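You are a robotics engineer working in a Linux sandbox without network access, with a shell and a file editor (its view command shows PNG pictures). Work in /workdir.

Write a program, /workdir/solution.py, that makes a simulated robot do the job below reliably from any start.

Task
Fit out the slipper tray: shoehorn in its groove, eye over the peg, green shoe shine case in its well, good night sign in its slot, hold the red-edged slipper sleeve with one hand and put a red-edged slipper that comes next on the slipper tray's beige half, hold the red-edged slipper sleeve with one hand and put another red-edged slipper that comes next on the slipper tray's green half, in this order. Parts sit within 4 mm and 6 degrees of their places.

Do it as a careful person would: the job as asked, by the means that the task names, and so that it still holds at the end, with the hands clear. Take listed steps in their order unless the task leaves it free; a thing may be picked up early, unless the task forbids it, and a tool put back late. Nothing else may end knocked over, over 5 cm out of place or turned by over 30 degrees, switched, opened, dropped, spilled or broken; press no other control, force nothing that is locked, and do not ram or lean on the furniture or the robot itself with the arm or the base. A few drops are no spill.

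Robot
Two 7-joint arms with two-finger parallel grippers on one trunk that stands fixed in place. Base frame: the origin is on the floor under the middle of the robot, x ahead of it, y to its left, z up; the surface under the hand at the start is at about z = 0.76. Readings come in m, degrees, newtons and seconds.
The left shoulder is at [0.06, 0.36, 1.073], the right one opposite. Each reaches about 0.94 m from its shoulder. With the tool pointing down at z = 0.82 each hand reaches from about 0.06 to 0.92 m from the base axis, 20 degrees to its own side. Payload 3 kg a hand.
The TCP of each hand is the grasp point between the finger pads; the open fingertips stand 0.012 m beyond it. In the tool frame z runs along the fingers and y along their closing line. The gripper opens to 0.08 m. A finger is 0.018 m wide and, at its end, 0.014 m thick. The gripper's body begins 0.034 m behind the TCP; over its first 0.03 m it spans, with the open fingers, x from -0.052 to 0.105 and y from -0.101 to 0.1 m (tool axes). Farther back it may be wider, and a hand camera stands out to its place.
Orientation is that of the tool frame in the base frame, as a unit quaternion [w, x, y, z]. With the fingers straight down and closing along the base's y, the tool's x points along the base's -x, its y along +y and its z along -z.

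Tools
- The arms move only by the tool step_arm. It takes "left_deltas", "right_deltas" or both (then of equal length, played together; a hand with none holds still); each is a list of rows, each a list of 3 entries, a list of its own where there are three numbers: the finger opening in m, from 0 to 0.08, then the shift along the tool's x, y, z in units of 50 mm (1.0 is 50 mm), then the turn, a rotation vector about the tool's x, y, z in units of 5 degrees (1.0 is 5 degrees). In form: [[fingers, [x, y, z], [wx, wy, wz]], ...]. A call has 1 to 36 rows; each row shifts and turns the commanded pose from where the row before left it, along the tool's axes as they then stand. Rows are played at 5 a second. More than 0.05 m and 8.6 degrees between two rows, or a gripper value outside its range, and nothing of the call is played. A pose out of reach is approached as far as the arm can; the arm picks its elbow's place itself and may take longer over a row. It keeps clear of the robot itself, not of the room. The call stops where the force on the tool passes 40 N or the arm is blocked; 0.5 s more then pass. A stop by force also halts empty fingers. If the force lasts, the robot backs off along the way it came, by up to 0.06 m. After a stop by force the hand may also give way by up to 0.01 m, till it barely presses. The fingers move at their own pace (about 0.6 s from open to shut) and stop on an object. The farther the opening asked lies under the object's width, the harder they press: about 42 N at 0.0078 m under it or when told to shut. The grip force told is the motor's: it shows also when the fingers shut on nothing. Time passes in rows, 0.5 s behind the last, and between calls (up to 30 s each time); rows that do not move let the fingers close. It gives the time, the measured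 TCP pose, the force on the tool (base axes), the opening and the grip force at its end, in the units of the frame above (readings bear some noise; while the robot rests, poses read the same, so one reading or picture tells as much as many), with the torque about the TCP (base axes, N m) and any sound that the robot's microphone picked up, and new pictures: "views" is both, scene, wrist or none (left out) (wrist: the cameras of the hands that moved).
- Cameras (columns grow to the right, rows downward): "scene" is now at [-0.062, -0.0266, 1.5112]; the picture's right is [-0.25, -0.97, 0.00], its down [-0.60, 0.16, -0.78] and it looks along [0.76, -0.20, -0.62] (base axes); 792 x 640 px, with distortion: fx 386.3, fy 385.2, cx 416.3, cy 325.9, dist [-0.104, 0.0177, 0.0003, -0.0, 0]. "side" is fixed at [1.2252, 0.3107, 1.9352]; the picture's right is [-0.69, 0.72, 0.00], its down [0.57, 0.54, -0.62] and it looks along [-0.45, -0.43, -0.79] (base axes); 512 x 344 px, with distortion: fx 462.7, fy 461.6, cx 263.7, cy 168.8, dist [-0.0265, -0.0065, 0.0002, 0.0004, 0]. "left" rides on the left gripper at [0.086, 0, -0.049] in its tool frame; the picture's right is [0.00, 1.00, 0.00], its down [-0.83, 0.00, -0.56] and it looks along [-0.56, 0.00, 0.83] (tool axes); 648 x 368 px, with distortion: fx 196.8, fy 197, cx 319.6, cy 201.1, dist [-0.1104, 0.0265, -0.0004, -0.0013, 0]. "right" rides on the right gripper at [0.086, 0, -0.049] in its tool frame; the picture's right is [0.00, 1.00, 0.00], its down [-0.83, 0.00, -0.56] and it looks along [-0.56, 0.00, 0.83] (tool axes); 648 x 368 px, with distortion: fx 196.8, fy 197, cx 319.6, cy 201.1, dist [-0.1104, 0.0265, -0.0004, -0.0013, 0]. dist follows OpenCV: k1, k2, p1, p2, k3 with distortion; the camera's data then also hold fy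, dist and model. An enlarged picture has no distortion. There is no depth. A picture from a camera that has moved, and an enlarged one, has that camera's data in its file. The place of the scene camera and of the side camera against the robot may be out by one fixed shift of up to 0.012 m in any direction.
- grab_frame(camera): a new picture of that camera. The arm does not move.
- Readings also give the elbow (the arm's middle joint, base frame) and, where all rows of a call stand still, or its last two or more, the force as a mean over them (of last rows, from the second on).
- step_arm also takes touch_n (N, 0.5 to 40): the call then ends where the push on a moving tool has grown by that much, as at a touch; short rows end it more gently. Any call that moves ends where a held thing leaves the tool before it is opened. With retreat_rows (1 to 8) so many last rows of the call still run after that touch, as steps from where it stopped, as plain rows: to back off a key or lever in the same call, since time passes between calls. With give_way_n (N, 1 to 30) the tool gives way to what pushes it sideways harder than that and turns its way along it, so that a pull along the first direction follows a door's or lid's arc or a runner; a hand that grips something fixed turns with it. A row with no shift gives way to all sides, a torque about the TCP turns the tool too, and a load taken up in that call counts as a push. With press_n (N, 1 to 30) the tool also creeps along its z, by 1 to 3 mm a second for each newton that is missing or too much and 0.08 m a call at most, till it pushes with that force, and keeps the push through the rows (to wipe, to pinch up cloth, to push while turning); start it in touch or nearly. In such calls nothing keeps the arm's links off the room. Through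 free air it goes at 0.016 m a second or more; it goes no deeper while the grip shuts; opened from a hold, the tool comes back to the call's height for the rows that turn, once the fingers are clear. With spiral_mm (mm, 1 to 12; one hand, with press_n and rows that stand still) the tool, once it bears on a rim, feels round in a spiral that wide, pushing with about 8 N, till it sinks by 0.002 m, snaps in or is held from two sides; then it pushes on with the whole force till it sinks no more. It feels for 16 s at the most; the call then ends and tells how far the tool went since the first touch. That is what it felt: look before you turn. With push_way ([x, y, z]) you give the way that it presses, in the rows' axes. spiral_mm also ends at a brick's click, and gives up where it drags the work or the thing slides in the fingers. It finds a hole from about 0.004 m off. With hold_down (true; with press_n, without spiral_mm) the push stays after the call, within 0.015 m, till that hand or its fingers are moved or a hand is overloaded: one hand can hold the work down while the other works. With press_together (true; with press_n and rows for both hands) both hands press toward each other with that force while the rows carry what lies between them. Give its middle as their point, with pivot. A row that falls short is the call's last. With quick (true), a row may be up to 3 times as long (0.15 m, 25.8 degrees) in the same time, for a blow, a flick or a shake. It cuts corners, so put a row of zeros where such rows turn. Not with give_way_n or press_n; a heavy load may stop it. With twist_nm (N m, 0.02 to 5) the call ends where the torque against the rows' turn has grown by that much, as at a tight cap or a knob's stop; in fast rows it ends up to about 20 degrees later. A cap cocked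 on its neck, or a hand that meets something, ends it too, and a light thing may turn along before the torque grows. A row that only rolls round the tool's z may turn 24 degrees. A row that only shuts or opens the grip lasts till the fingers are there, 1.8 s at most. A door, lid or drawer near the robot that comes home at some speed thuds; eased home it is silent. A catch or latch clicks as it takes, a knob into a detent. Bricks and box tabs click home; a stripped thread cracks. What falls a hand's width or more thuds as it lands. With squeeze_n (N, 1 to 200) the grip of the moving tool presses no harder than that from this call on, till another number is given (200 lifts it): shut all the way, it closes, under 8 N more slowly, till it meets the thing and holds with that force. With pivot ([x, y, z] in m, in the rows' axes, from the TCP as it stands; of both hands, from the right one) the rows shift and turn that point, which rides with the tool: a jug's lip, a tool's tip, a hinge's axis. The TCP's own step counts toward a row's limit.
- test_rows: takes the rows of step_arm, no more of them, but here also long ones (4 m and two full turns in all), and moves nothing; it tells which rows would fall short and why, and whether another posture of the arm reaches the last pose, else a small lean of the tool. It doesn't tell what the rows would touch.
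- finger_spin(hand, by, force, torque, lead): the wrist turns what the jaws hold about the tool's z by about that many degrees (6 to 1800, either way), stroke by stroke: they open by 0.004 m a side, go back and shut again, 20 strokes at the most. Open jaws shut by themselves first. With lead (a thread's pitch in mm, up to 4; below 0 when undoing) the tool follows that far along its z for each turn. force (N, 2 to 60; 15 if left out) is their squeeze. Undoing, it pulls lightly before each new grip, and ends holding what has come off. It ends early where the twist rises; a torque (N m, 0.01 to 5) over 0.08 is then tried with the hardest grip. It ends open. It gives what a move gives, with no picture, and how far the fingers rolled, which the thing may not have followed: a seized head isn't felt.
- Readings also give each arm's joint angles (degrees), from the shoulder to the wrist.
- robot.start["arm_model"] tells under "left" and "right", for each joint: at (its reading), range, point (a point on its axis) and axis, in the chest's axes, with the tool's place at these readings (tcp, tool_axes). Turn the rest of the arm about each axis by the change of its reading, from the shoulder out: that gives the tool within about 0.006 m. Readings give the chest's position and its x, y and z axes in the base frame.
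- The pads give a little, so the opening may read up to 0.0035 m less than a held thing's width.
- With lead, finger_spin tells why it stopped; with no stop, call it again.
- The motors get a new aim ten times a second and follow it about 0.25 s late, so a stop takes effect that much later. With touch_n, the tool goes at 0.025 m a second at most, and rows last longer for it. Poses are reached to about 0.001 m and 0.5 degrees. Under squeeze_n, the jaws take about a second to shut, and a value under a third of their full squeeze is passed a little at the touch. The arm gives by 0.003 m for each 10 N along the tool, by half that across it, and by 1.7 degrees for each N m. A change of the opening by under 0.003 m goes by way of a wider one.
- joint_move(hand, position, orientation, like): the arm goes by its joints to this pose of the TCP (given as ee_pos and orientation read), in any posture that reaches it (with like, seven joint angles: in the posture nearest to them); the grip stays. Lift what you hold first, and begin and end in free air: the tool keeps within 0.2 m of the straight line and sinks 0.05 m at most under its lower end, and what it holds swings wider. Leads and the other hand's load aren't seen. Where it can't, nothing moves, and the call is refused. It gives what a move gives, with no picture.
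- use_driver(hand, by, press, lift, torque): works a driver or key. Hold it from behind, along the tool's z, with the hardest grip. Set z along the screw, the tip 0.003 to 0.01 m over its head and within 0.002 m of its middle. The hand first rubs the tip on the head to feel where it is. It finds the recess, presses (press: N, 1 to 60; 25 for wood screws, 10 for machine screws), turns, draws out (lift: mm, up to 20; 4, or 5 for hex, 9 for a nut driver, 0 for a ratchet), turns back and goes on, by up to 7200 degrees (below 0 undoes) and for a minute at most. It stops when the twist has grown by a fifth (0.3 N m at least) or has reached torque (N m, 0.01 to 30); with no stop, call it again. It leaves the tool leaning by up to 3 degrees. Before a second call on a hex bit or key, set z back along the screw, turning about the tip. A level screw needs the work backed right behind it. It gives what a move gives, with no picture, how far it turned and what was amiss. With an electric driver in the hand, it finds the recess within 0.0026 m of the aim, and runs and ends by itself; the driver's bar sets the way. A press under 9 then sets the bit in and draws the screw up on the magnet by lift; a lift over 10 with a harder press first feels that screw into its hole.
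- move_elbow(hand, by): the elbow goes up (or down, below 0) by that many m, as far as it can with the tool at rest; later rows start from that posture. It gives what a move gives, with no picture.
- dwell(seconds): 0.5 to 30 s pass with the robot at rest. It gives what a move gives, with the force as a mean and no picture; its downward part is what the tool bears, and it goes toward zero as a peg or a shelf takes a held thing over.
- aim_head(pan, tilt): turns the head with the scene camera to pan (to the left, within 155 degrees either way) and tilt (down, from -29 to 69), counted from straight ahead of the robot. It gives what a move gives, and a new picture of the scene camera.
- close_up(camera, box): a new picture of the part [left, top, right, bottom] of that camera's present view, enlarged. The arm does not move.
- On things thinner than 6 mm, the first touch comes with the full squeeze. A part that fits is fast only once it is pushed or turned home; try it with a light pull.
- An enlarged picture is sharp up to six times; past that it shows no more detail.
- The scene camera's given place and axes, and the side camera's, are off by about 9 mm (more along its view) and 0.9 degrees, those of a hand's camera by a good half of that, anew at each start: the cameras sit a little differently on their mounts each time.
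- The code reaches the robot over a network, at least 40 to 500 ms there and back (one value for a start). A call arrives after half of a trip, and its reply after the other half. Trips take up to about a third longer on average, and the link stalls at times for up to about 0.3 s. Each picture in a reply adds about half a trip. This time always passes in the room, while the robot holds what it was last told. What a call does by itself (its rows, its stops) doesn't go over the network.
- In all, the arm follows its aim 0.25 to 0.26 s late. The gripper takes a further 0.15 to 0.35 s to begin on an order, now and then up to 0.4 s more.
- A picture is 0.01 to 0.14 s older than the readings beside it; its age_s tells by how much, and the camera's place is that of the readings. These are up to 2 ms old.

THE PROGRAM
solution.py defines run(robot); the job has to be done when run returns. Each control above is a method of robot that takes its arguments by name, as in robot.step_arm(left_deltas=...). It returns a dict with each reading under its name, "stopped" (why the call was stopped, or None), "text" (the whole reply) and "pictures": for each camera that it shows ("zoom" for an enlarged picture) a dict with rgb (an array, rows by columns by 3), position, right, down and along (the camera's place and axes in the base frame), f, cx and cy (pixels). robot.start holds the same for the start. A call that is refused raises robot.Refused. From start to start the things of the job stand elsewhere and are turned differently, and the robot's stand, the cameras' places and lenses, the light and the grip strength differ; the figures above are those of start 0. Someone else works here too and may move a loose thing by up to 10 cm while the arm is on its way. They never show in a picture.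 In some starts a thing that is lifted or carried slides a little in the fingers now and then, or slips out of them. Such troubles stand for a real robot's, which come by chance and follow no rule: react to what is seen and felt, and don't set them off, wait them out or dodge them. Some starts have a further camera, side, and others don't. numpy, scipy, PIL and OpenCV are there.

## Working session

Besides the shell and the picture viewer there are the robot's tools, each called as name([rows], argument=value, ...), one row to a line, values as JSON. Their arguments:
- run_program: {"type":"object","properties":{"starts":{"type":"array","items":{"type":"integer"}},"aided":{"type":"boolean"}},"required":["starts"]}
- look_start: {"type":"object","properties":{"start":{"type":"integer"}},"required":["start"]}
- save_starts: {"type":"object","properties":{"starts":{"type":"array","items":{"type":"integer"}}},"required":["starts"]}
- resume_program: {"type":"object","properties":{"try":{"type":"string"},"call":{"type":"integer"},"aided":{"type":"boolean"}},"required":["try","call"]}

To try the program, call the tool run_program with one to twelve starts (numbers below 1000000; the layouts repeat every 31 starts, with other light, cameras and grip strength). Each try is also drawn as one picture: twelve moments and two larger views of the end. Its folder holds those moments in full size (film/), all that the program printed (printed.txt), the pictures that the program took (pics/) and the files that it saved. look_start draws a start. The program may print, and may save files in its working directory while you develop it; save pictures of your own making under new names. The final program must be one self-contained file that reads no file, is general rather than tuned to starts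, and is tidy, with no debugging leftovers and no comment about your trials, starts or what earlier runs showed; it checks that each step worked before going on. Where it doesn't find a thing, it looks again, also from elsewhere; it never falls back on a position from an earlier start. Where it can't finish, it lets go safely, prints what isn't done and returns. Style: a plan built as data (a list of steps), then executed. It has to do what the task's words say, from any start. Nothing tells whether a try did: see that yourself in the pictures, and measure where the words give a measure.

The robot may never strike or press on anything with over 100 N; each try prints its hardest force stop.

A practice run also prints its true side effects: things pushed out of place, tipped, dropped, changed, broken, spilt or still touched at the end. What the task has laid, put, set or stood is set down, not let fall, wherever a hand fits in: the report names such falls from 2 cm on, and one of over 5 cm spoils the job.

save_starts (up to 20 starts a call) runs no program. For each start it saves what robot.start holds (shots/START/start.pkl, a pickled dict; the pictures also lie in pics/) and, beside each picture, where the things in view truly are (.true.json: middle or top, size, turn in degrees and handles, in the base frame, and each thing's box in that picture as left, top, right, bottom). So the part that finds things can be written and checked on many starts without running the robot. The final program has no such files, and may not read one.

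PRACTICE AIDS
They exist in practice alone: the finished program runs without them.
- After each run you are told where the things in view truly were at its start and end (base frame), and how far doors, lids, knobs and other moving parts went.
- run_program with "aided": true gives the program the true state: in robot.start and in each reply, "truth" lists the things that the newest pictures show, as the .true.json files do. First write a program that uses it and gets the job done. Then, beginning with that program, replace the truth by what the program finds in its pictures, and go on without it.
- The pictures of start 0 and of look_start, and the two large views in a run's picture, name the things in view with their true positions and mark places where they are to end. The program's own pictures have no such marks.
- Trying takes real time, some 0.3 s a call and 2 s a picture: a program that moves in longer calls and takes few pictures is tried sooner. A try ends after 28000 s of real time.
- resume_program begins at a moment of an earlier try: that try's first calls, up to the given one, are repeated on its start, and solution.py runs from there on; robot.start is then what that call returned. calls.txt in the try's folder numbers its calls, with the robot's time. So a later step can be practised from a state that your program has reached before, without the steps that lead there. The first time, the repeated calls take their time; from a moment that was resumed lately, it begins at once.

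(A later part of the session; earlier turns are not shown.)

```bash
cd /workdir && cat src/b_sight.py src/c_things.py
```

```text
# ---------------------------------------------------------------- edges

BRIGHTER = (0.33, 0.34, 0.33)
DARKER = (-0.6, -0.2, -0.2)
PALER = (0.0, 0.2, 0.8)
LESS_RED = (-0.6, 1.0, 0.0)
GREENER = (-1.6, 1.6, 0.0)
REDDER = (1.0, -1.0, 0.0)


def edge(points, outward, along=None, contrast=BRIGHTER, stripe=0.0, hides_wall=False):
    """Edge points as rows: place, way out, way along, the side from which it shows (zero for any),
    what the inner side has more of (in log RGB), and its half width if it is a stripe.
    With hides_wall it counts only while the wall under it is hidden."""
    along = np.cross((0, 0, 1), outward) if along is None else along
    shows_from = hides_wall * np.subtract((0, 0, 0.1), outward)
    return np.c_[np.hstack(np.broadcast_arrays(points, outward, along, shows_from)),
                 np.tile(np.r_[contrast, stripe], (len(points), 1))]


def line(start, end, outward, spacing=0.003, **kind):
    span = np.subtract(end, start)
    count = int(np.clip(norm(span) / spacing, 4, 40))
    return edge(np.linspace(start, end, count + 2)[1:-1], outward, span / norm(span), **kind)


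def arc(centre, radius, start=0, end=360, count=36, **kind):
    angles = np.radians(start + (np.arange(count) + 0.5) * (end - start) / count)
    outward = np.c_[np.cos(angles), np.sin(angles), 0 * angles]
    return edge(centre + radius * outward, outward, **kind)


def rectangle(x0, x1, y0, y1, z, corner=0.0, **kind):
    sides = [line((x0 + corner, y0, z), (x1 - corner, y0, z), (0, -1, 0), **kind),
             line((x0 + corner, y1, z), (x1 - corner, y1, z), (0, 1, 0), **kind),
             line((x0, y0 + corner, z), (x0, y1 - corner, z), (-1, 0, 0), **kind),
             line((x1, y0 + corner, z), (x1, y1 - corner, z), (1, 0, 0), **kind)]
    centres = [(x1 - corner, y1 - corner), (x0 + corner, y1 - corner), (x0 + corner, y0 + corner), (x1 - corner, y0 + corner)]
    bends = [arc((x, y, z), corner, 90 * k, 90 * k + 90, 5, **kind) for k, (x, y) in enumerate(centres) if corner]
    return np.vstack(sides + bends)


def mirrored(side):
    """A closed outline from its left side."""
    return np.vstack([side, side[::-1] * (1, -1)])


def curve(side, z, count, **kind):
    """Edge points along both sides of a smooth outline whose left side runs toward +x."""
    run = np.r_[0, np.cumsum(norm(np.diff(side, axis=0), axis=1))]
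    spline, stations = CubicSpline(run, side), np.linspace(0, run[-1], 2 * count + 1)[1::2]
    outward = spline(stations, 1)[:, ::-1] * (-1, 1)
    outward /= norm(outward, axis=1, keepdims=True)
    return edge(np.c_[mirrored(spline(stations)), np.full(2 * count, z)], np.c_[mirrored(outward), np.zeros(2 * count)], **kind)


def hollow(edges):
    """The same edges round an opening."""
    return np.c_[edges[:, :3], -edges[:, 3:6], edges[:, 6:]]


def on_wall(edges):
    """The same outline as the lower edge of a band on the walls."""
    return np.c_[edges[:, :3], np.tile((0, 0, -1), (len(edges), 1)), edges[:, 6:9], edges[:, 3:6] - (0, 0, 0.15), edges[:, 12:]]


def moved(edges, pose):
    return np.c_[carry(pose, edges[:, :3]), (edges[:, 3:12].reshape(-1, 3) @ pose[:3, :3].T).reshape(-1, 9), edges[:, 12:]]


def box(x, y, z):
    return np.array(list(product(x, y, z)), float)


def hand_boxes(opening):
    """Lowest and highest corners, in the tool's axes, of fingertips, finger shanks, body and camera."""
    inner = opening / 2
    return np.array([[(-0.0095, inner, -0.008), (0.0095, inner + 0.015, TIP)],
                     [(-0.0095, -inner - 0.015, -0.008), (0.0095, -inner, TIP)],
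                     [(-0.012, inner, -0.034), (0.012, inner + 0.028, -0.008)],
                     [(-0.012, -inner - 0.028, -0.034), (0.012, -inner, -0.008)],
                     [(-0.052, -0.102, -0.13), (0.034, 0.102, -0.034)],
                     [(0.034, -0.04, -0.09), (0.106, 0.04, -0.034)]])


def gap(boxes, pose, points):
    """The least distance from the boxes, standing at pose, to the points."""
    local = carry(inv(pose), points)
    outside = np.maximum(boxes[:, None, 0] - local, local - boxes[:, None, 1])
    return (norm(np.maximum(outside, 0), axis=-1) + np.minimum(outside.max(-1), 0)).min()


def lowest(boxes, pose):
    return min(carry(pose, box(*corners.T))[:, 2].min() for corners in boxes)


# ---------------------------------------------------------------- pictures

class View:
    """A picture of the hand camera. mount is the camera's true pose in the frame of its given one,
    and offset the fixed shift of its given places against the readings of the hand."""

    def __init__(self, picture, hand, mount, offset):
        self.picture, self.hand, self.mount = picture, hand, mount
        self.given = frame(picture["position"] - offset)
        axes = np.array([picture["right"], picture["down"], picture["along"]], float).T
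        self.given[:3, :3] = Rotation.from_matrix(axes).as_matrix()
        blur = 0.7 if "dist" in picture else 1.1
        self.tones = np.log(cv2.GaussianBlur(picture["rgb"].astype(np.float32), (0, 0), blur) + 4)
        self.clear = np.ones(self.tones.shape[:2], np.uint8)
        self.hide(carry(hand, box((-0.05, 0.034), (-0.102, 0.102), (-0.036, -0.032))))

    @property
    def camera(self):
        return self.given @ self.mount

    def pixels(self, points):
        local = carry(inv(self.camera), points)
        depth = np.maximum(local[..., 2], 0.25 * norm(local, axis=-1))
        x, y = local[..., 0] / depth, local[..., 1] / depth
        k1, k2, p1, p2, _ = self.picture.get("dist", np.zeros(5))
        square = x * x + y * y
        gain = 1 + k1 * square + k2 * square ** 2
        x, y = (x * gain + 2 * p1 * x * y + p2 * (square + 2 * x * x),
                y * gain + 2 * p2 * x * y + p1 * (square + 2 * y * y))
        f = self.picture["f"]
        return np.stack([f * x + self.picture["cx"], self.picture.get("fy", f) * y + self.picture["cy"]], -1) - 0.5

    def hide(self, corners):
        """Leave out what the body with these corners covers."""
        cv2.fillConvexPoly(self.clear, cv2.convexHull(self.pixels(corners).round().astype(np.int32)), 0)

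    def hide_fingers(self, opening):
        for low, high in hand_boxes(opening)[:4]:
            self.hide(carry(self.hand, box(*zip(low - 0.002, high + 0.002))))

    def sample(self, pixels):
        """Log RGB at a grid of pixels, and where that is worth anything."""
        grid = np.clip(pixels, -99, 9999).astype(np.float32)
        return (cv2.remap(self.tones, grid, None, cv2.INTER_CUBIC, borderMode=cv2.BORDER_REPLICATE),
                cv2.remap(self.clear, grid, None, cv2.INTER_NEAREST) > 0)

    def edges(self, edges, pose, reach):
        """Look across each edge point for the real edge. Gives the points in sight, where the edge is,
        the way across it, the pixels in a metre, and whether an edge was there."""
        points, outward, along, shows_from = np.hsplit(moved(edges, pose)[:, :12], 4)
        contrast, stripe = edges[:, None, 12:15], edges[:, 15]
        middle = self.pixels(points)
        along = self.pixels(points + 1e-4 * along) - middle
        along /= norm(along, axis=1, keepdims=True) + 1e-12
        across = along[:, ::-1] * (1, -1)
        scale = ((self.pixels(points + 1e-4 * outward) - middle) * across).sum(1) / 1e-4
        across, scale = across * np.sign(scale)[:, None], abs(scale) + 1e-9
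        window = np.maximum(reach * scale, 1.6)
        offsets = window[:, None] * np.linspace(-1, 1, 41)
        flank = np.maximum(stripe * 2 * scale, np.where(stripe, 1.8, 0.9))[:, None]

        def profile(shift):
            line_of_sight = middle[:, None] + across[:, None] * (offsets + shift)[..., None]
            tones, clear = zip(*(self.sample(line_of_sight + k * along[:, None]) for k in (-1.5, 0, 1.5)))
            return (np.mean(tones, 0) * contrast).sum(-1), np.all(clear, (0, 2))

        (inside, clear_in), (centre, _), (outside, clear_out) = profile(-flank), profile(0), profile(flank)
        brightest = np.maximum(inside, outside)
        step = np.exp(inside - brightest.max(1, keepdims=True)) - np.exp(outside - brightest.max(1, keepdims=True))
        strength = np.where(stripe[:, None], centre - (inside + outside) / 2 - 0.3 * abs(inside - outside), step)
        best = (strength * (1 - 0.4 * np.linspace(-1, 1, 41) ** 2)).argmax(1)
        peak = np.clip(best, 1, 39)
        rows = np.arange(len(edges))
        before, top, after = (strength[rows, peak + k] for k in (-1, 0, 1))
        fine = np.clip(0.5 * (before - after) / np.minimum(before - 2 * top + after, -1e-9), -2, 2)
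        spot = middle + across * (offsets[rows, peak] + fine * window / 20)[:, None]
        seen = clear_in & clear_out & (scale > 60) & (((self.camera[:3, 3] - points) * shows_from).sum(1) >= 0)
        return edges[seen, :3], spot[seen], across[seen], scale[seen], ((best == peak) & (top > 0.025))[seen]

    def misses(self, sighting, pose, tolerance=0.00012):
        """How far the edges of a sighting lie from those of the thing at pose, in their own uncertainties."""
        points, spots, across, scale, found = sighting
        miss = ((self.pixels(carry(pose, points)) - spots) * across).sum(1) / np.hypot(0.25, tolerance * scale)
        return np.where(found, miss, 9.0)


def tamed(misses, limit):
    """Misses whose squares add up to a Cauchy loss, so that stray edges count for little."""
    return np.sign(misses) * limit * np.sqrt(np.log1p((misses / limit) ** 2))


FLAT = (0.02, 0.02, 0.0001, 0.001, 0.001, 0.2)
ON_TABLE = (0.01, 0.01, 0.0002, 0.0005, 0.0005, 0.05)
LEANING = (0.005, 0.005, 0.0002, 0.001, 0.05, 0.1)
FREE = (0.02, 0.02, 0.003, 0.03, 0.05, 0.2)
BETWEEN_PADS = (0.003, 0.0001, 0.003, 0.003, 0.05, 0.003)


def fit(views, edges, pose, reaches, slack=FLAT, tolerance=0.00012):
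    """Move pose, within slack, till the edges lie on those in the pictures.
    Gives the pose and the share of the edges in sight that agree with it."""
    change = np.zeros(6)
    for reach in reaches:
        sightings = [view.edges(edges, pose @ twist(change * slack), reach) for view in views]

        def misses(trial):
            return np.concatenate([v.misses(s, pose @ twist(trial * slack), tolerance) for v, s in zip(views, sightings)])

        limit = max(1.2, 0.12 * reach / tolerance)
        change = least_squares(lambda c: np.r_[0.5 * tamed(misses(c), limit), c], change, max_nfev=25).x
    agree = abs(misses(change)) < 2.5
    return pose @ twist(change * slack), agree.mean() if len(agree) >= 16 else 0.0


# ---------------------------------------------------------------- finding things by colour and outline

# Middle and spread of log(green / red) and log(green / blue).
COLOURS = {"wood": (-0.27, 0.55, 0.16, 0.17), "beige": (-0.15, 0.35, 0.13, 0.12),
           "green": (0.19, 0.25, 0.22, 0.16), "pale": (-0.08, 0.08, 0.17, 0.12)}


def likeness(tones, colour):
    red, blue, red_spread, blue_spread = COLOURS[colour]
    square = (((tones[..., 1] - tones[..., 0] - red) / red_spread) ** 2
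              + ((tones[..., 1] - tones[..., 2] - blue) / blue_spread) ** 2)
    return 1 / (1 + square ** 2)


def search(view, patches, floor, area, cell, turns, leave_out=()):
    """Slide coloured polygons, each at its height over the floor, across a plan of the area (x0, x1, y0, y1).
    Gives distinct places as (score, pose), the best first."""
    x, y = np.meshgrid(np.arange(*area[:2], cell), np.arange(*area[2:], cell))
    wanted = np.ones(x.shape, np.uint8)
    for corners in leave_out:
        cv2.fillConvexPoly(wanted, cv2.convexHull(((corners[:, :2] - area[::2]) / cell).round().astype(np.int32)), 0)
    plans = []
    for colour, level, _ in patches:
        tones, clear = view.sample(view.pixels(np.stack([x, y, 0 * x + floor + level], -1)))
        plans.append(np.where(clear & (wanted > 0), likeness(tones, colour), 0.25).astype(np.float32))
    half = int(max(norm(polygon, axis=1).max() for *_, polygon in patches) / cell) + 8
    peaks = []
    for turn in turns:
        score = np.zeros(x.shape, np.float32)
        for plan, (*_, polygon) in zip(plans, patches):
            inside = np.zeros((2 * half + 1,) * 2, np.uint8)
            corners = (polygon @ frame(yaw=turn)[:2, :2].T / cell + half) * 16
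            cv2.fillPoly(inside, [corners.round().astype(np.int32)], 1, shift=4)
            border = cv2.dilate(inside, np.ones((11, 11))) - cv2.dilate(inside, np.ones((3, 3)))
            score += cv2.filter2D(plan, -1, inside / inside.sum() - border / border.sum(), borderType=cv2.BORDER_REPLICATE)
        for _ in range(3):
            row, column = np.unravel_index(score.argmax(), score.shape)
            peaks.append((score[row, column] / len(patches), frame((x[row, column], y[row, column], floor), turn)))
            cv2.circle(score, (int(column), int(row)), half // 2, 0, -1)
    places = []
    for score, pose in sorted(peaks, key=lambda peak: -peak[0])[:60]:
        if all(np.any(np.greater(apart(pose, other), (0.4 * half * cell, 30))) for _, other in places):
            places.append((score, pose))
    return places


def scan(view, edges, pose, span, turns=(0,), cell=0.001):
    """Slide edges of one height and contrast to where they stand out most, within span (x, y) of pose."""
    margin, size = int(norm(edges[:, :2], axis=1).max() / cell) + 5, (2 * np.array(span) / cell).astype(int)
    x, y = np.meshgrid(*(cell * (np.arange(count + 2 * margin) - margin - count // 2) for count in size), indexing="ij")
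    tones, clear = view.sample(view.pixels(carry(pose, np.stack([x, y, 0 * x + edges[0, 2]], -1))))
    plan = np.where(clear, tones @ edges[0, 12:15], np.nan)

    def at(point):
        row, column = margin + np.round(point[:2] / cell).astype(int)
        return plan[row:row + size[0], column:column + size[1]]

    results = []
    for turn in turns:
        score = np.zeros(size)
        for point, outward, stripe in ((row[:3], 2.5 * cell * row[3:6], row[15]) for row in moved(edges, frame(yaw=turn))):
            step = at(point) - np.maximum(at(point - outward), at(point + outward)) if stripe else at(point - outward) - at(point + outward)
            score += np.nan_to_num(np.tanh(step / 0.1))
        row, column = np.unravel_index(score.argmax(), score.shape)
        results.append((score.max(), frame((x[margin + row, 0], y[0, margin + column], 0), turn)))
    return pose @ max(results, key=lambda result: result[0])[1]


def redness(view, points):
    tones, _ = view.sample(view.pixels(points)[None])
    return tones[0] @ REDDER


def oblong(x0, x1, y0, y1):
    return np.array([(x0, y0), (x1, y0), (x1, y1), (x0, y1)], float)


# ---------------------------------------------------------------- the things

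@dataclass(eq=False)
class Thing:
    """Looks and bulk of a thing, in its own frame, whose origin lies on its underside."""
    name: str
    patches: list
    turns: range
    edges: np.ndarray
    solids: list
    least_match: float
    stands_on: float = 0.0
    cell: float = 0.002
    tolerance: float = 0.00012

    def points(self, pose):
        """Points all over the thing's bulk."""
        grids = [[np.linspace(a, b, int((b - a) / 0.012) + 2) for a, b in solid] for solid in self.solids]
        return carry(pose, np.vstack([box(*grid) for grid in grids]))

    @property
    def boxes(self):
        return np.array(self.solids).transpose(0, 2, 1)

    @property
    def height(self):
        return self.boxes[:, 1, 2].max()

    @property
    def top(self):
        return frame((0, 0, self.height))

    def corners(self, pose):
        return [carry(pose, box(*solid)) for solid in self.solids]


@dataclass(eq=False)
class Part(Thing):
    """A thing with a seat in the tray. A grip is a tool pose in the part's frame and the width that it spans.
    The part first meets the tray at the height entry, and leaves its seat in view when held that far aside."""
    seat: np.ndarray = None
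    entry: float = 0.0
    rim: float = 0.0
    aside: float = 0.0
    grips: tuple = ()
    spare_grips: tuple = ()
    two_way: bool = False
    leans: tuple = (0,)
    near_edges: np.ndarray = None
    held_edges: np.ndarray = None


MAT, BAR, BLOCK, PEG = 0.0055, 0.0199, 0.0169, 0.0297
RINGS = np.vstack([arc((x, 0, 0.0058), 0.024, stripe=0.001) for x in (-0.066, 0.066)])
TRAY = Thing(
    "slipper tray", [("green", MAT, oblong(-0.131, 0, -0.152, 0.152)), ("beige", MAT, oblong(0, 0.131, -0.152, 0.152))],
    range(0, 360, 4),
    np.vstack([RINGS,
               line((-0.1345, 0.152, BAR), (0.1345, 0.152, BAR), (0, -1, 0), contrast=(0, -1, 0), hides_wall=True),
               line((-0.1345, 0.2038, BAR), (0.1345, 0.2038, BAR), (0, 1, 0), contrast=(-1, 1, 0.3)),
               line((-0.1308, -0.15, 0.0057), (-0.1308, 0.15, 0.0057), (-1, 0, 0)),
               line((0.1308, -0.15, 0.0057), (0.1308, 0.15, 0.0057), (1, 0, 0)),
               hollow(rectangle(-0.1243, -0.0613, 0.1596, 0.1963, BAR)),
               hollow(rectangle(-0.0463, 0.1223, 0.1588, 0.1972, BAR)),
               hollow(rectangle(0.1406, 0.1476, -0.036, 0.036, BLOCK))]),
    [((-0.136, 0.136), (-0.157, 0.152), (0, 0.009)), ((-0.135, 0.135), (0.152, 0.204), (0, BAR))], 0.9, cell=0.004)

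# The shoehorn's origin is under its eye, with the blade toward -x.
HORN_SIDE = np.array([(0.013, 0.011), (-0.07, 0.011), (-0.1, 0.0165), (-0.128, 0.017), (-0.14, 0.008)])
HORN_EDGES = np.vstack([line((-0.0697, y, 0.0155), (0.013, y, 0.0155), (0, np.sign(y), 0), hides_wall=True) for y in (-0.011, 0.011)]
                       + [line((0.013, -0.011, 0.0155), (0.013, 0.011, 0.0155), (1, 0, 0), 0.0015, hides_wall=True),
                          hollow(arc((0, 0, 0.0155), 0.0042, count=24))])
HORN = Part(
    "shoehorn", [("wood", 0.013, mirrored(HORN_SIDE))], range(0, 360, 5), HORN_EDGES,
    [((-0.07, 0.013), (-0.011, 0.011), (0, 0.016)), ((-0.14, -0.07), (-0.0175, 0.0175), (0, 0.016))], 1.4,
    seat=frame((0.104, 0.1779, 0.012)), entry=PEG, rim=BAR, near_edges=HORN_EDGES, held_edges=HORN_EDGES,
    grips=[(tool((x, 0, 0.0195), 180, 25), 0.022) for x in (-0.054, -0.042)],
    spare_grips=[(tool((x, 0, 0.017), yaw, 0, roll), 0.022)
                 for roll in (0, 8, -8) for x in (-0.056, -0.04) for yaw in (0, 180)])

CASE_EMBLEM = arc((0, 0, 0.026), 0.00725, stripe=0.00045)
CASE_TOP = rectangle(-0.0296, 0.0296, -0.0163, 0.0163, 0.0238, 0.01, contrast=GREENER, hides_wall=True)
CASE_SEAM = on_wall(rectangle(-0.03, 0.03, -0.0166, 0.0166, 0.0118, 0.01, contrast=DARKER))
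CASE_FOOT = on_wall(rectangle(-0.0299, 0.0299, -0.017, 0.017, 0.0001, 0.01))
CASE = Part(
    "shoe shine case", [("green", 0.024, oblong(-0.029, 0.029, -0.016, 0.016))], range(0, 180, 6),
    np.vstack([CASE_EMBLEM, CASE_TOP]), [((-0.03, 0.03), (-0.017, 0.017), (0, 0.026))], 0.7,
    seat=frame((-0.0928, 0.1779, 0.012)), entry=BAR, rim=BAR, aside=0.04, two_way=True,
    near_edges=np.vstack([CASE_EMBLEM, CASE_TOP, CASE_SEAM]), held_edges=np.vstack([CASE_EMBLEM, CASE_SEAM, CASE_FOOT]),
    grips=[(tool((0, 0, 0.0228 + 0.00012 * tilt), yaw, tilt), width) for tilt in (12, 24, 0)
           for yaw, width in ((180, 0.034), (0, 0.034), (90, 0.06), (-90, 0.06))])

# The sign's faces look along x, and the camera is on the +x side when it is gripped. It may lean in its slot.
SIGN_FACE = np.vstack([moved(arc((0, 0, 0), 0.0068, stripe=0.0004, contrast=DARKER), frame((0.0025, 0, 0.0431), tilt=90)),
                       line((-0.0023, -0.035, 0.055), (-0.0023, 0.035, 0.055), (-1, 0, 0), contrast=PALER)]
                      + [line((0.002, y, 0.014), (0.002, y, 0.053), (0, np.sign(y), 0), contrast=PALER) for y in (-0.035, 0.035)])
SIGN = Part(
    "good night sign", [("wood", 0.012, oblong(-0.018, 0.018, -0.042, 0.042)),
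                        ("pale", 0.06, oblong(-0.002, 0.002, -0.034, 0.034))], range(0, 180, 4),
    rectangle(-0.0025, 0.0025, -0.035, 0.035, 0.055, spacing=0.002),
    [((-0.0025, 0.0025), (-0.035, 0.035), (0, 0.055))], 1.05, stands_on=0.0048,
    seat=frame((0.1441, 0, 0.005)), entry=BLOCK, rim=BLOCK, aside=0.012, two_way=True, leans=(0, -9, 9),
    near_edges=SIGN_FACE,
    held_edges=np.vstack([SIGN_FACE, line((0.0025, -0.035, 0.0004), (0.0025, 0.035, 0.0004), (0, 0, -1), 0.002, contrast=PALER)]),
    grips=[(tool((0, 0, 0.04), 180, 40), 0.07)])

HOLDER = Thing(
    "sign holder", SIGN.patches[:1], SIGN.turns, rectangle(-0.018, 0.018, -0.042, 0.042, 0.015, hides_wall=True),
    [((-0.018, 0.018), (-0.042, 0.042), (0, 0.015))], 1.1)

# The middle of a slipper's red edging, from the heel to the toe.
SLIPPER_SIDE = np.array([(0, 0), (0.0048, 0.018), (0.0155, 0.0315), (0.04, 0.0402), (0.095, 0.044), (0.155, 0.0526),
                         (0.21, 0.056), (0.25, 0.0465), (0.272, 0.026), (0.2805, 0)])
HEEL_IN_SLEEVE = 0.0345

# A slipper's origin is where its heel is gripped, and x runs toward the toe.
SOLE = 0.0066
INSOLE_SIDE = np.array([(-0.0088, 0), (-0.006, 0.0145), (0, 0.0242), (0.01, 0.0326), (0.02, 0.0368), (0.04, 0.0392),
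                        (0.06, 0.0402), (0.085, 0.042), (0.12, 0.047)])
HEEL = curve(INSOLE_SIDE[:7], SOLE, 18, contrast=LESS_RED)
INSOLE = curve(INSOLE_SIDE, SOLE, 36, contrast=LESS_RED)
BEIGE_SLIPPER, GREEN_SLIPPER = (Part(
    f"slipper for the {half} half", [("pale", SOLE, mirrored(SLIPPER_SIDE) - (0.012, 0))], range(0, 360, 5), INSOLE,
    [((-0.016, 0.1), (-0.048, 0.048), (0, 0.008)), ((0.1, 0.272), (-0.06, 0.06), (0, 0.016))], 1.2, cell=0.004,
    tolerance=0.0004, seat=frame((x, -0.132, MAT), 90)) for half, x in (("beige", 0.0655), ("green", -0.0655)))

# The sleeve's origin is at its mouth, and x runs into it. The edging that shows through tells it from other sleeves.
SLEEVE = Thing(
    "slipper sleeve", [("pale", 0.008, oblong(0, 0.322, -0.071, 0.071))], range(0, 360, 5),
    np.vstack([line((0, -0.065, 0.006), (0, 0.065, 0.006), (-1, 0, 0), 0.005, contrast=LESS_RED),
               curve(SLIPPER_SIDE + (HEEL_IN_SLEEVE, 0), 0.011, 40, contrast=REDDER, stripe=0.003)]
              + [line((0.005, y, 0.004), (0.26, y, 0.004), (0, np.sign(y), 0), 0.016, contrast=LESS_RED)
                 for y in (-0.072, 0.072)]),
    [((0, 0.322), (-0.073, 0.073), (0, 0.023))], 1.45, cell=0.004, tolerance=0.0008)
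```

```bash
cd /workdir && cat src/d_job.py
```

```text
# ---------------------------------------------------------------- looking and moving about

DESK = (0.36, 1.08, -0.8, 0.55)
SURVEYS = [((0.68, -0.2), 0, 22), ((0.62, -0.42), 0, 25), ((0.62, 0.05), 25, 15), ((0.6, -0.15), 90, 25),
           ((0.85, -0.25), 0, 0)]
LEFT_REST, RIGHT_REST = tool((0.5, 0.47, 1.08)), tool((0.52, -0.36, 1.02), 90)
HALF_TURN = frame(yaw=180)


class Desk:
    """What the robot knows of the desk, and how it looks and moves there."""

    def __init__(self, robot):
        readings = dict(robot.start)
        self.robot = robot
        self.left, self.right = Arm(robot, "left", readings), Arm(robot, "right", readings)
        self.mount, self.offset = np.eye(4), np.zeros(3)
        self.table = 0.76
        self.places, self.in_tray = {}, set()
        self.held, self.in_hand, self.held_width, self.target = None, None, 0.0, None

    def look(self, points=None):
        """The right hand's picture, and an enlarged one round points."""
        def view(picture):
            seen = View(picture, self.right.pose, self.mount, self.offset)
            if not self.held:
                seen.hide_fingers(self.right.width)
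            return seen

        views = [view(self.robot.grab_frame(camera="right")["pictures"]["right"])]
        if points is not None:
            size = np.array(views[0].clear.shape[::-1])
            pixels = np.clip(views[0].pixels(points), 0, size)
            half = size * np.clip((np.ptp(pixels, axis=0) / size).max() / 2 + 0.025, 1 / 12, 0.4)
            middle = np.clip((pixels.min(0) + pixels.max(0)) / 2, half, size - half)
            frame_box = np.r_[middle - half, middle + half].astype(int).tolist()
            views.append(view(self.robot.close_up(camera="right", box=frame_box)["pictures"]["zoom"]))
        return views

    def spot(self, view, thing, area=DESK):
        """The thing's pose if the picture shows it, else None."""
        others = [corners for other in (TRAY, HORN) if other in self.places and thing in (CASE, SIGN, HOLDER)
                  for corners in other.corners(self.places[other])]
        best, best_match = None, thing.least_match
        for score, pose in search(view, thing.patches, self.table, area, thing.cell, thing.turns, others)[:6]:
            if score > 0.25:
                pose, share = fit([view], thing.edges, shifted(pose, z=thing.stands_on), (0.008, 0.004, 0.002),
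                                  tolerance=max(thing.tolerance, 0.0003))
                if score + share > best_match:
                    best, best_match = pose, score + share
        return best

    def note(self, view, *things):
        for thing in things:
            pose = self.spot(view, thing)
            if pose is not None:
                self.places[thing] = pose
                if thing is SIGN:
                    self.places[HOLDER] = at_height(pose, self.table)

    def survey(self, *things):
        """Look over the desk from one place after another till the first of the things is found."""
        self.places.pop(things[0], None)
        for (x, y), yaw, tilt in SURVEYS:
            self.travel(self.in_reach(looking((x, y, self.table), 0.38, yaw, tilt)))
            view = self.look()[0]
            self.note(view, *things)
            if things[0] in self.places:
                return view
        raise Setback(f"the {things[0].name} is nowhere to be seen")

    def in_reach(self, pose, spare=0.02):
        """The pose, drawn toward the right shoulder till the arm gets there with reach to spare."""
        for _ in range(200):
            if self.right.spare_reach(pose) >= spare:
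                break
            pose = shifted(pose, *(0.003 * (SHOULDERS["right"] - pose[:3, 3])[:2]))
        return pose

    def obstacles(self, *but):
        return np.vstack([np.zeros((1, 3))] + [thing.points(pose) for thing, pose in self.places.items() if thing not in but])

    def way(self, start, goal):
        """Up, across and down, as low as keeps the right hand and its load well over everything."""
        boxes, points = hand_boxes(self.right.opening), self.obstacles(self.held)
        points = points[np.r_[True, points[1:, 2] > self.table + 0.024]]

        def clear(pose):
            if lowest(boxes, pose) < self.table + 0.048 or gap(boxes, pose, points) < 0.012:
                return False
            return not self.held or (lowest(self.held.boxes, pose @ self.in_hand) > self.table + 0.036
                                     and gap(self.held.boxes, pose @ self.in_hand, points) > 0.012)

        for height in self.table + np.arange(0.06, 0.2, 0.01):
            ends = [at_height(pose, max(height, pose[2, 3])) for pose in (start, goal)]
            spare = min(0.015, *map(self.right.spare_reach, ends))
            if all(clear(self.in_reach(pose, spare)) for pose in between(*ends, pace=0.02)):
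                break
        up = [ends[0]] if height > start[2, 3] else []
        down = [goal] if height > goal[2, 3] else []
        return up + [self.in_reach(pose, spare) for pose in between(*ends, pace=0.9 * ROW_SHIFT)] + down

    def travel(self, goal, **options):
        self.right.move(*self.way(self.right.aim, goal), **options)


# ---------------------------------------------------------------- the tray and its parts

CALIBRATION_VIEWS = [(0, 0, 0.24), (90, 10, 0.25), (135, 42, 0.22), (180, 26, 0.2)]
PART_SQUEEZE = 35
STAGE = frame((-0.066, -0.07, MAT), -90)
FAR_REACHES = [HORN.seat @ HORN.grips[0][0], SIGN.seat @ SIGN.grips[0][0], BEIGE_SLIPPER.seat @ tool((0, 0, TIP), roll=-4)]


def set_aside(pose, distance):
    """The tool pose, shifted level and away from its camera."""
    return shifted(pose, *(-distance * pose[:2, 0] / norm(pose[:2, 0])))


class Fitter(Desk):
    """Seats the shoehorn, the case and the sign."""

    def calibrate(self):
        """Find the tray, and learn from its emblems how the hand camera really sits."""
        self.left.move(LEFT_REST)
        views = [self.survey(TRAY)]
        tray = self.places[TRAY]
        for yaw, tilt, distance in CALIBRATION_VIEWS:
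            self.travel(self.in_reach(looking(carry(tray, (-0.015, 0, 0)), distance, yaw, tilt)), rest=1)
            views += self.look()
        sightings = {}
        for view in views:
            pose = self.spot(view, TRAY)
            if pose is not None and apart(pose, tray)[0] < 0.035:
                pose, _ = fit([view], RINGS, pose, (0.009, 0.005, 0.002), (0.02, 0.02, 0.01, 0.02, 0.02, 0.1))
                sightings[view] = view.edges(RINGS, pose, 0.0015)
        if len(sightings) < 4:
            raise Setback("the tray's emblems were not seen from enough sides")
        slack = np.array([0.01, 0.01, 0.01, 0.02, 0.02, 0.02, 0.05, 0.05, 0.02, 0.001, 0.001, 0.2])

        def misses(change):
            for view in sightings:
                view.mount = twist((change * slack)[:6])
            pose = tray @ twist((change * slack)[6:])
            return np.concatenate([view.misses(seen, pose)[seen[4]] for view, seen in sightings.items()])

        change = least_squares(lambda c: np.r_[misses(c), c], np.zeros(12), loss="soft_l1").x
        if np.percentile(abs(misses(change)), 85) > 2.5:
            raise Setback("the pictures of the tray do not agree")
        offset = np.median([(view.given - view.hand @ CAMERA_IN_TOOL)[:3, 3] for view in views], axis=0)
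        self.mount, self.offset = twist((change * slack)[:6]), self.offset + offset
        tray = shifted(tray @ twist((change * slack)[6:]), *-offset)
        self.places[TRAY], self.table = frame(tray[:3, 3], heading(tray)), tray[2, 3]
        views[0].mount, views[0].given = self.mount, shifted(views[0].given, *-offset)
        self.note(views[0], HORN, CASE, SIGN, SLEEVE)

    def set_tray(self, pose):
        pose = frame((*pose[:2, 3], self.table), heading(pose))
        for thing in self.in_tray:
            self.places[thing] = pose @ inv(self.places[TRAY]) @ self.places[thing]
        self.places[TRAY] = pose

    def check_tray(self, views, may_travel=True):
        """Measure the tray anew; if it is not near where it was, find it again. True if it had stayed."""
        for view, (thing, pose) in product(views, self.places.items()):
            for corners in thing.corners(pose) if thing is not TRAY else ():
                view.hide(corners)
        fits = []
        for x, y in ((0, 0), (0.007, 0), (-0.007, 0), (0, 0.007), (0, -0.007)):
            fits.append(fit(views, TRAY.edges, shifted(self.places[TRAY], x, y), (0.004, 0.002, 0.001), ON_TABLE))
            if fits[-1][1] > 0.82:
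                break
        pose, share = max(fits, key=lambda result: result[1])
        if share < 0.62:
            if not may_travel:
                return False
            known = self.places[TRAY]
            try:
                self.survey(TRAY)
                pose = self.places[TRAY]
            finally:
                self.places[TRAY] = known
        self.set_tray(pose)
        return share >= 0.62

    def shortfall(self):
        """How far the tray has to come toward the robot for the hand to reach its far side."""
        for distance in np.arange(0, 0.2, 0.001):
            tray = shifted(self.places[TRAY], x=-distance)
            if all(self.right.spare_reach(tray @ pose) > 0.009 for pose in FAR_REACHES):
                break
        return distance

    def draw_tray(self):
        """Draw the tray nearer with the fingertips on its mat, no farther than is needed."""
        arm, lag = self.right, 0.007
        for _ in range(5):
            if self.shortfall() < 0.005:
                return
            spot = self.places[TRAY] @ tool((-0.035, 0.033, MAT + TIP + 0.002), 180, 12)
            arm.opening = 0.0
            self.travel(shifted(spot, z=0.045))
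            if not self.check_tray(self.look()):
                continue
            before, distance = self.places[TRAY], self.shortfall()
            arm.move(shifted(spot, z=0.005))
            arm.feel(0.008)
            arm.press(5, rest=2)
            arm.press(5, shifted(arm.pose, x=-distance - lag))
            arm.nudge(z=0.08)
            self.set_tray(shifted(before, x=-distance))
            self.check_tray(self.look())
            lag = np.clip(lag + distance - (before - self.places[TRAY])[0, 3], 0, 0.012)
        raise Setback("the tray does not come within reach")

    def choose_grip(self, part):
        """The grip that takes the part to its seat with room for the hand, else one that takes it to the mat,
        to be laid the right way round. Gives the part's pose, the grip, the width and where the part goes."""
        arm, points = self.right, self.obstacles(part)
        poses = [self.places[part]] + [self.places[part] @ HALF_TURN] * part.two_way
        options = []
        for grips, target, extra in ((part.grips, part.seat, 0), (part.spare_grips, STAGE, 100)):
            for pose, (rank, (grip, width)) in product(poses, enumerate(grips)):
                start, end = pose @ grip, self.places[TRAY] @ target @ grip
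                boxes = hand_boxes(min(width + 0.014, WIDE_OPEN))
                room = min([gap(boxes, shifted(start, z=z), points) for z in (0, 0.015, 0.03)]
                           + [gap(boxes[4:], end, points)])
                turning = abs(tool_angles(start)[0] - tool_angles(end)[0])
                spare = min(map(arm.spare_reach, (start, end, set_aside(shifted(end, z=0.03), part.aside))))
                if spare > 0.002 and room > -0.002:
                    cost = extra + 0.3 * rank + turning / 90 + 300 * max(0, 0.008 - room) + 200 * (room < 0.002)
                    cost += 100 * max(0, 0.02 - spare)
                    options.append((cost, pose, grip, width, target))
        for _, pose, grip, width, target in sorted(options, key=lambda option: option[0])[:12]:
            start, end = pose @ grip, self.places[TRAY] @ target @ grip
            if arm.can(*self.way(arm.pose, start), shifted(start, z=0.05), shifted(end, z=0.04), end):
                return pose, grip, width, target
        raise Setback(f"there is no way to grip the {part.name}")

    def examine(self, views, part, expected):
        """The pose of a part that lies near the expected one in pictures from close by, else None."""
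        top = frame((expected @ part.top)[:3, 3], heading(expected))
        for lean in part.leans:
            pose, share = fit(views, part.near_edges, top @ frame(tilt=lean) @ inv(part.top), (0.005, 0.003, 0.0015, 0.001),
                              LEANING if part is SIGN else FLAT)
            if share > 0.72:
                return pose
        return None

    def pick(self, part):
        """Grip the part and lift it."""
        arm = self.right
        for _ in range(5):
            if part not in self.places:
                self.survey(part, *(thing for thing in (HORN, CASE, SIGN, SLEEVE) if thing is not part))
            pose, grip, width, self.target = self.choose_grip(part)
            arm.opening = min(width + 0.014, WIDE_OPEN)
            self.travel(shifted(pose @ grip, z=0.05))
            views = self.look(carry(pose, part.near_edges[:, :3]))
            seen = self.examine(views, part, pose)
            if seen is None:
                del self.places[part]
                self.note(views[0], part)
                continue
            self.places[part] = seen
            if apart(seen @ grip, pose @ grip)[0] < 0.006 and abs(heading(inv(seen) @ pose)) < 5:
                break
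        else:
            raise Setback(f"the {part.name} does not stay where it is seen")
        goal = seen @ grip
        above = min(0.04, seen[2, 3] + part.height + 0.003 - lowest(hand_boxes(arm.opening), goal))
        arm.move(shifted(goal, z=above))
        if arm.feel(above, force=5, pace=0.004):
            raise Setback(f"the fingers met something on their way down to the {part.name}")
        arm.grip(0.0, rows=2, squeeze_n=PART_SQUEEZE)
        if abs(arm.width - width + 0.001) > 0.004:
            raise Setback(f"the fingers did not close on the {part.name}")
        loose = inv(arm.pose) @ seen
        self.held, self.in_hand, self.held_width = part, shifted(loose, y=-loose[1, 3]), arm.width
        del self.places[part]
        self.in_tray.discard(part)
        arm.nudge(z=0.016, pace=0.008)

    def gauge(self):
        """Measure how the held part sits in the fingers, and where the tray is. True if the tray had stayed."""
        arm, part = self.right, self.held
        if arm.width < self.held_width - 0.004:
            raise Setback(f"the {part.name} slipped out of the fingers")
        edges = moved(part.held_edges, self.in_hand)
        opening = self.places[TRAY] @ at_height(part.seat, part.rim) @ inv(part.top)
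        views = self.look(np.vstack([carry(arm.pose, edges[:, :3]), carry(opening, part.edges[:, :3])]))
        pose, share = fit(views, edges, arm.pose, (0.005, 0.003, 0.0015, 0.001), BETWEEN_PADS)
        if share < 0.5:
            raise Setback(f"the {part.name} cannot be made out in the fingers")
        self.in_hand = inv(arm.pose) @ pose @ self.in_hand
        for view, corners in product(views, part.corners(arm.pose @ self.in_hand)):
            view.hide(corners)
            view.hide_fingers(arm.width)
        return self.check_tray(views)

    def over_seat(self, height):
        """The tool pose that has the held part over its seat, its underside at that height in the tray."""
        return self.places[TRAY] @ at_height(self.held.seat, height) @ inv(self.in_hand)

    def let_go(self):
        arm, part = self.right, self.held
        self.places[part] = arm.pose @ self.in_hand
        self.in_tray.add(part)
        arm.grip(min(arm.width + 0.009, WIDE_OPEN), rows=2)
        self.held = None
        arm.nudge(z=0.04, pace=0.015)

    def insert(self):
        """Bring the held part to its seat, line it up by sight and lower it in by touch."""
        arm, part = self.right, self.held
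        clear = PEG + 0.009 if part is not SIGN else BLOCK + 0.009
        for _ in range(8):
            hover = set_aside(self.over_seat(clear), part.aside)
            if apart(arm.pose, hover)[0] > 0.06:
                self.travel(hover, rest=1)
            else:
                arm.move(at_height(arm.aim, hover[2, 3]), hover, pace=0.012, rest=1)
            if not self.gauge():
                continue
            goal = self.over_seat(part.entry + 0.002)
            arm.move(at_height(goal, arm.aim[2, 3]), goal, pace=0.01)
            arm.trim(goal)
            fingers_low = goal[2, 3] - lowest(hand_boxes(arm.width), goal) + self.table + part.rim + 0.0005
            home = max(self.over_seat(part.seat[2, 3] - 0.001)[2, 3], fingers_low)
            arm.feel(goal[2, 3] - home, pace=0.0015)
            if arm.pose[2, 3] < home + 0.0035:
                return self.let_go()
        raise Setback(f"the {part.name} does not go into its seat")

    def lay_down(self):
        arm = self.right
        self.travel(shifted(self.places[TRAY] @ STAGE @ inv(self.in_hand), z=0.006))
        arm.feel(0.007)
        self.let_go()

    def is_seated(self, part):
        """Look from where the hand is whether the part lies in its seat."""
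        seat = self.places[TRAY] @ part.seat
        views = self.look(carry(seat, part.near_edges[:, :3]))
        pose, share = fit(views, part.near_edges, seat, (0.005, 0.003, 0.0015, 0.001), FREE)
        self.places[part] = pose
        self.check_tray(views)
        distance, angle = apart(self.places[TRAY] @ part.seat @ part.top, pose @ part.top)
        self.places[part] = pose
        return share > 0.6 and distance < 0.0035 and angle < 5

    def fit_part(self, part):
        if not self.held:
            self.draw_tray()
            self.pick(part)
        if self.target is STAGE:
            self.lay_down()
            self.pick(part)
        if self.target is STAGE:
            raise Setback(f"the {part.name} cannot be taken the right way round")
        self.insert()
        if not self.is_seated(part):
            raise Setback(f"the {part.name} does not lie right in its seat")
```

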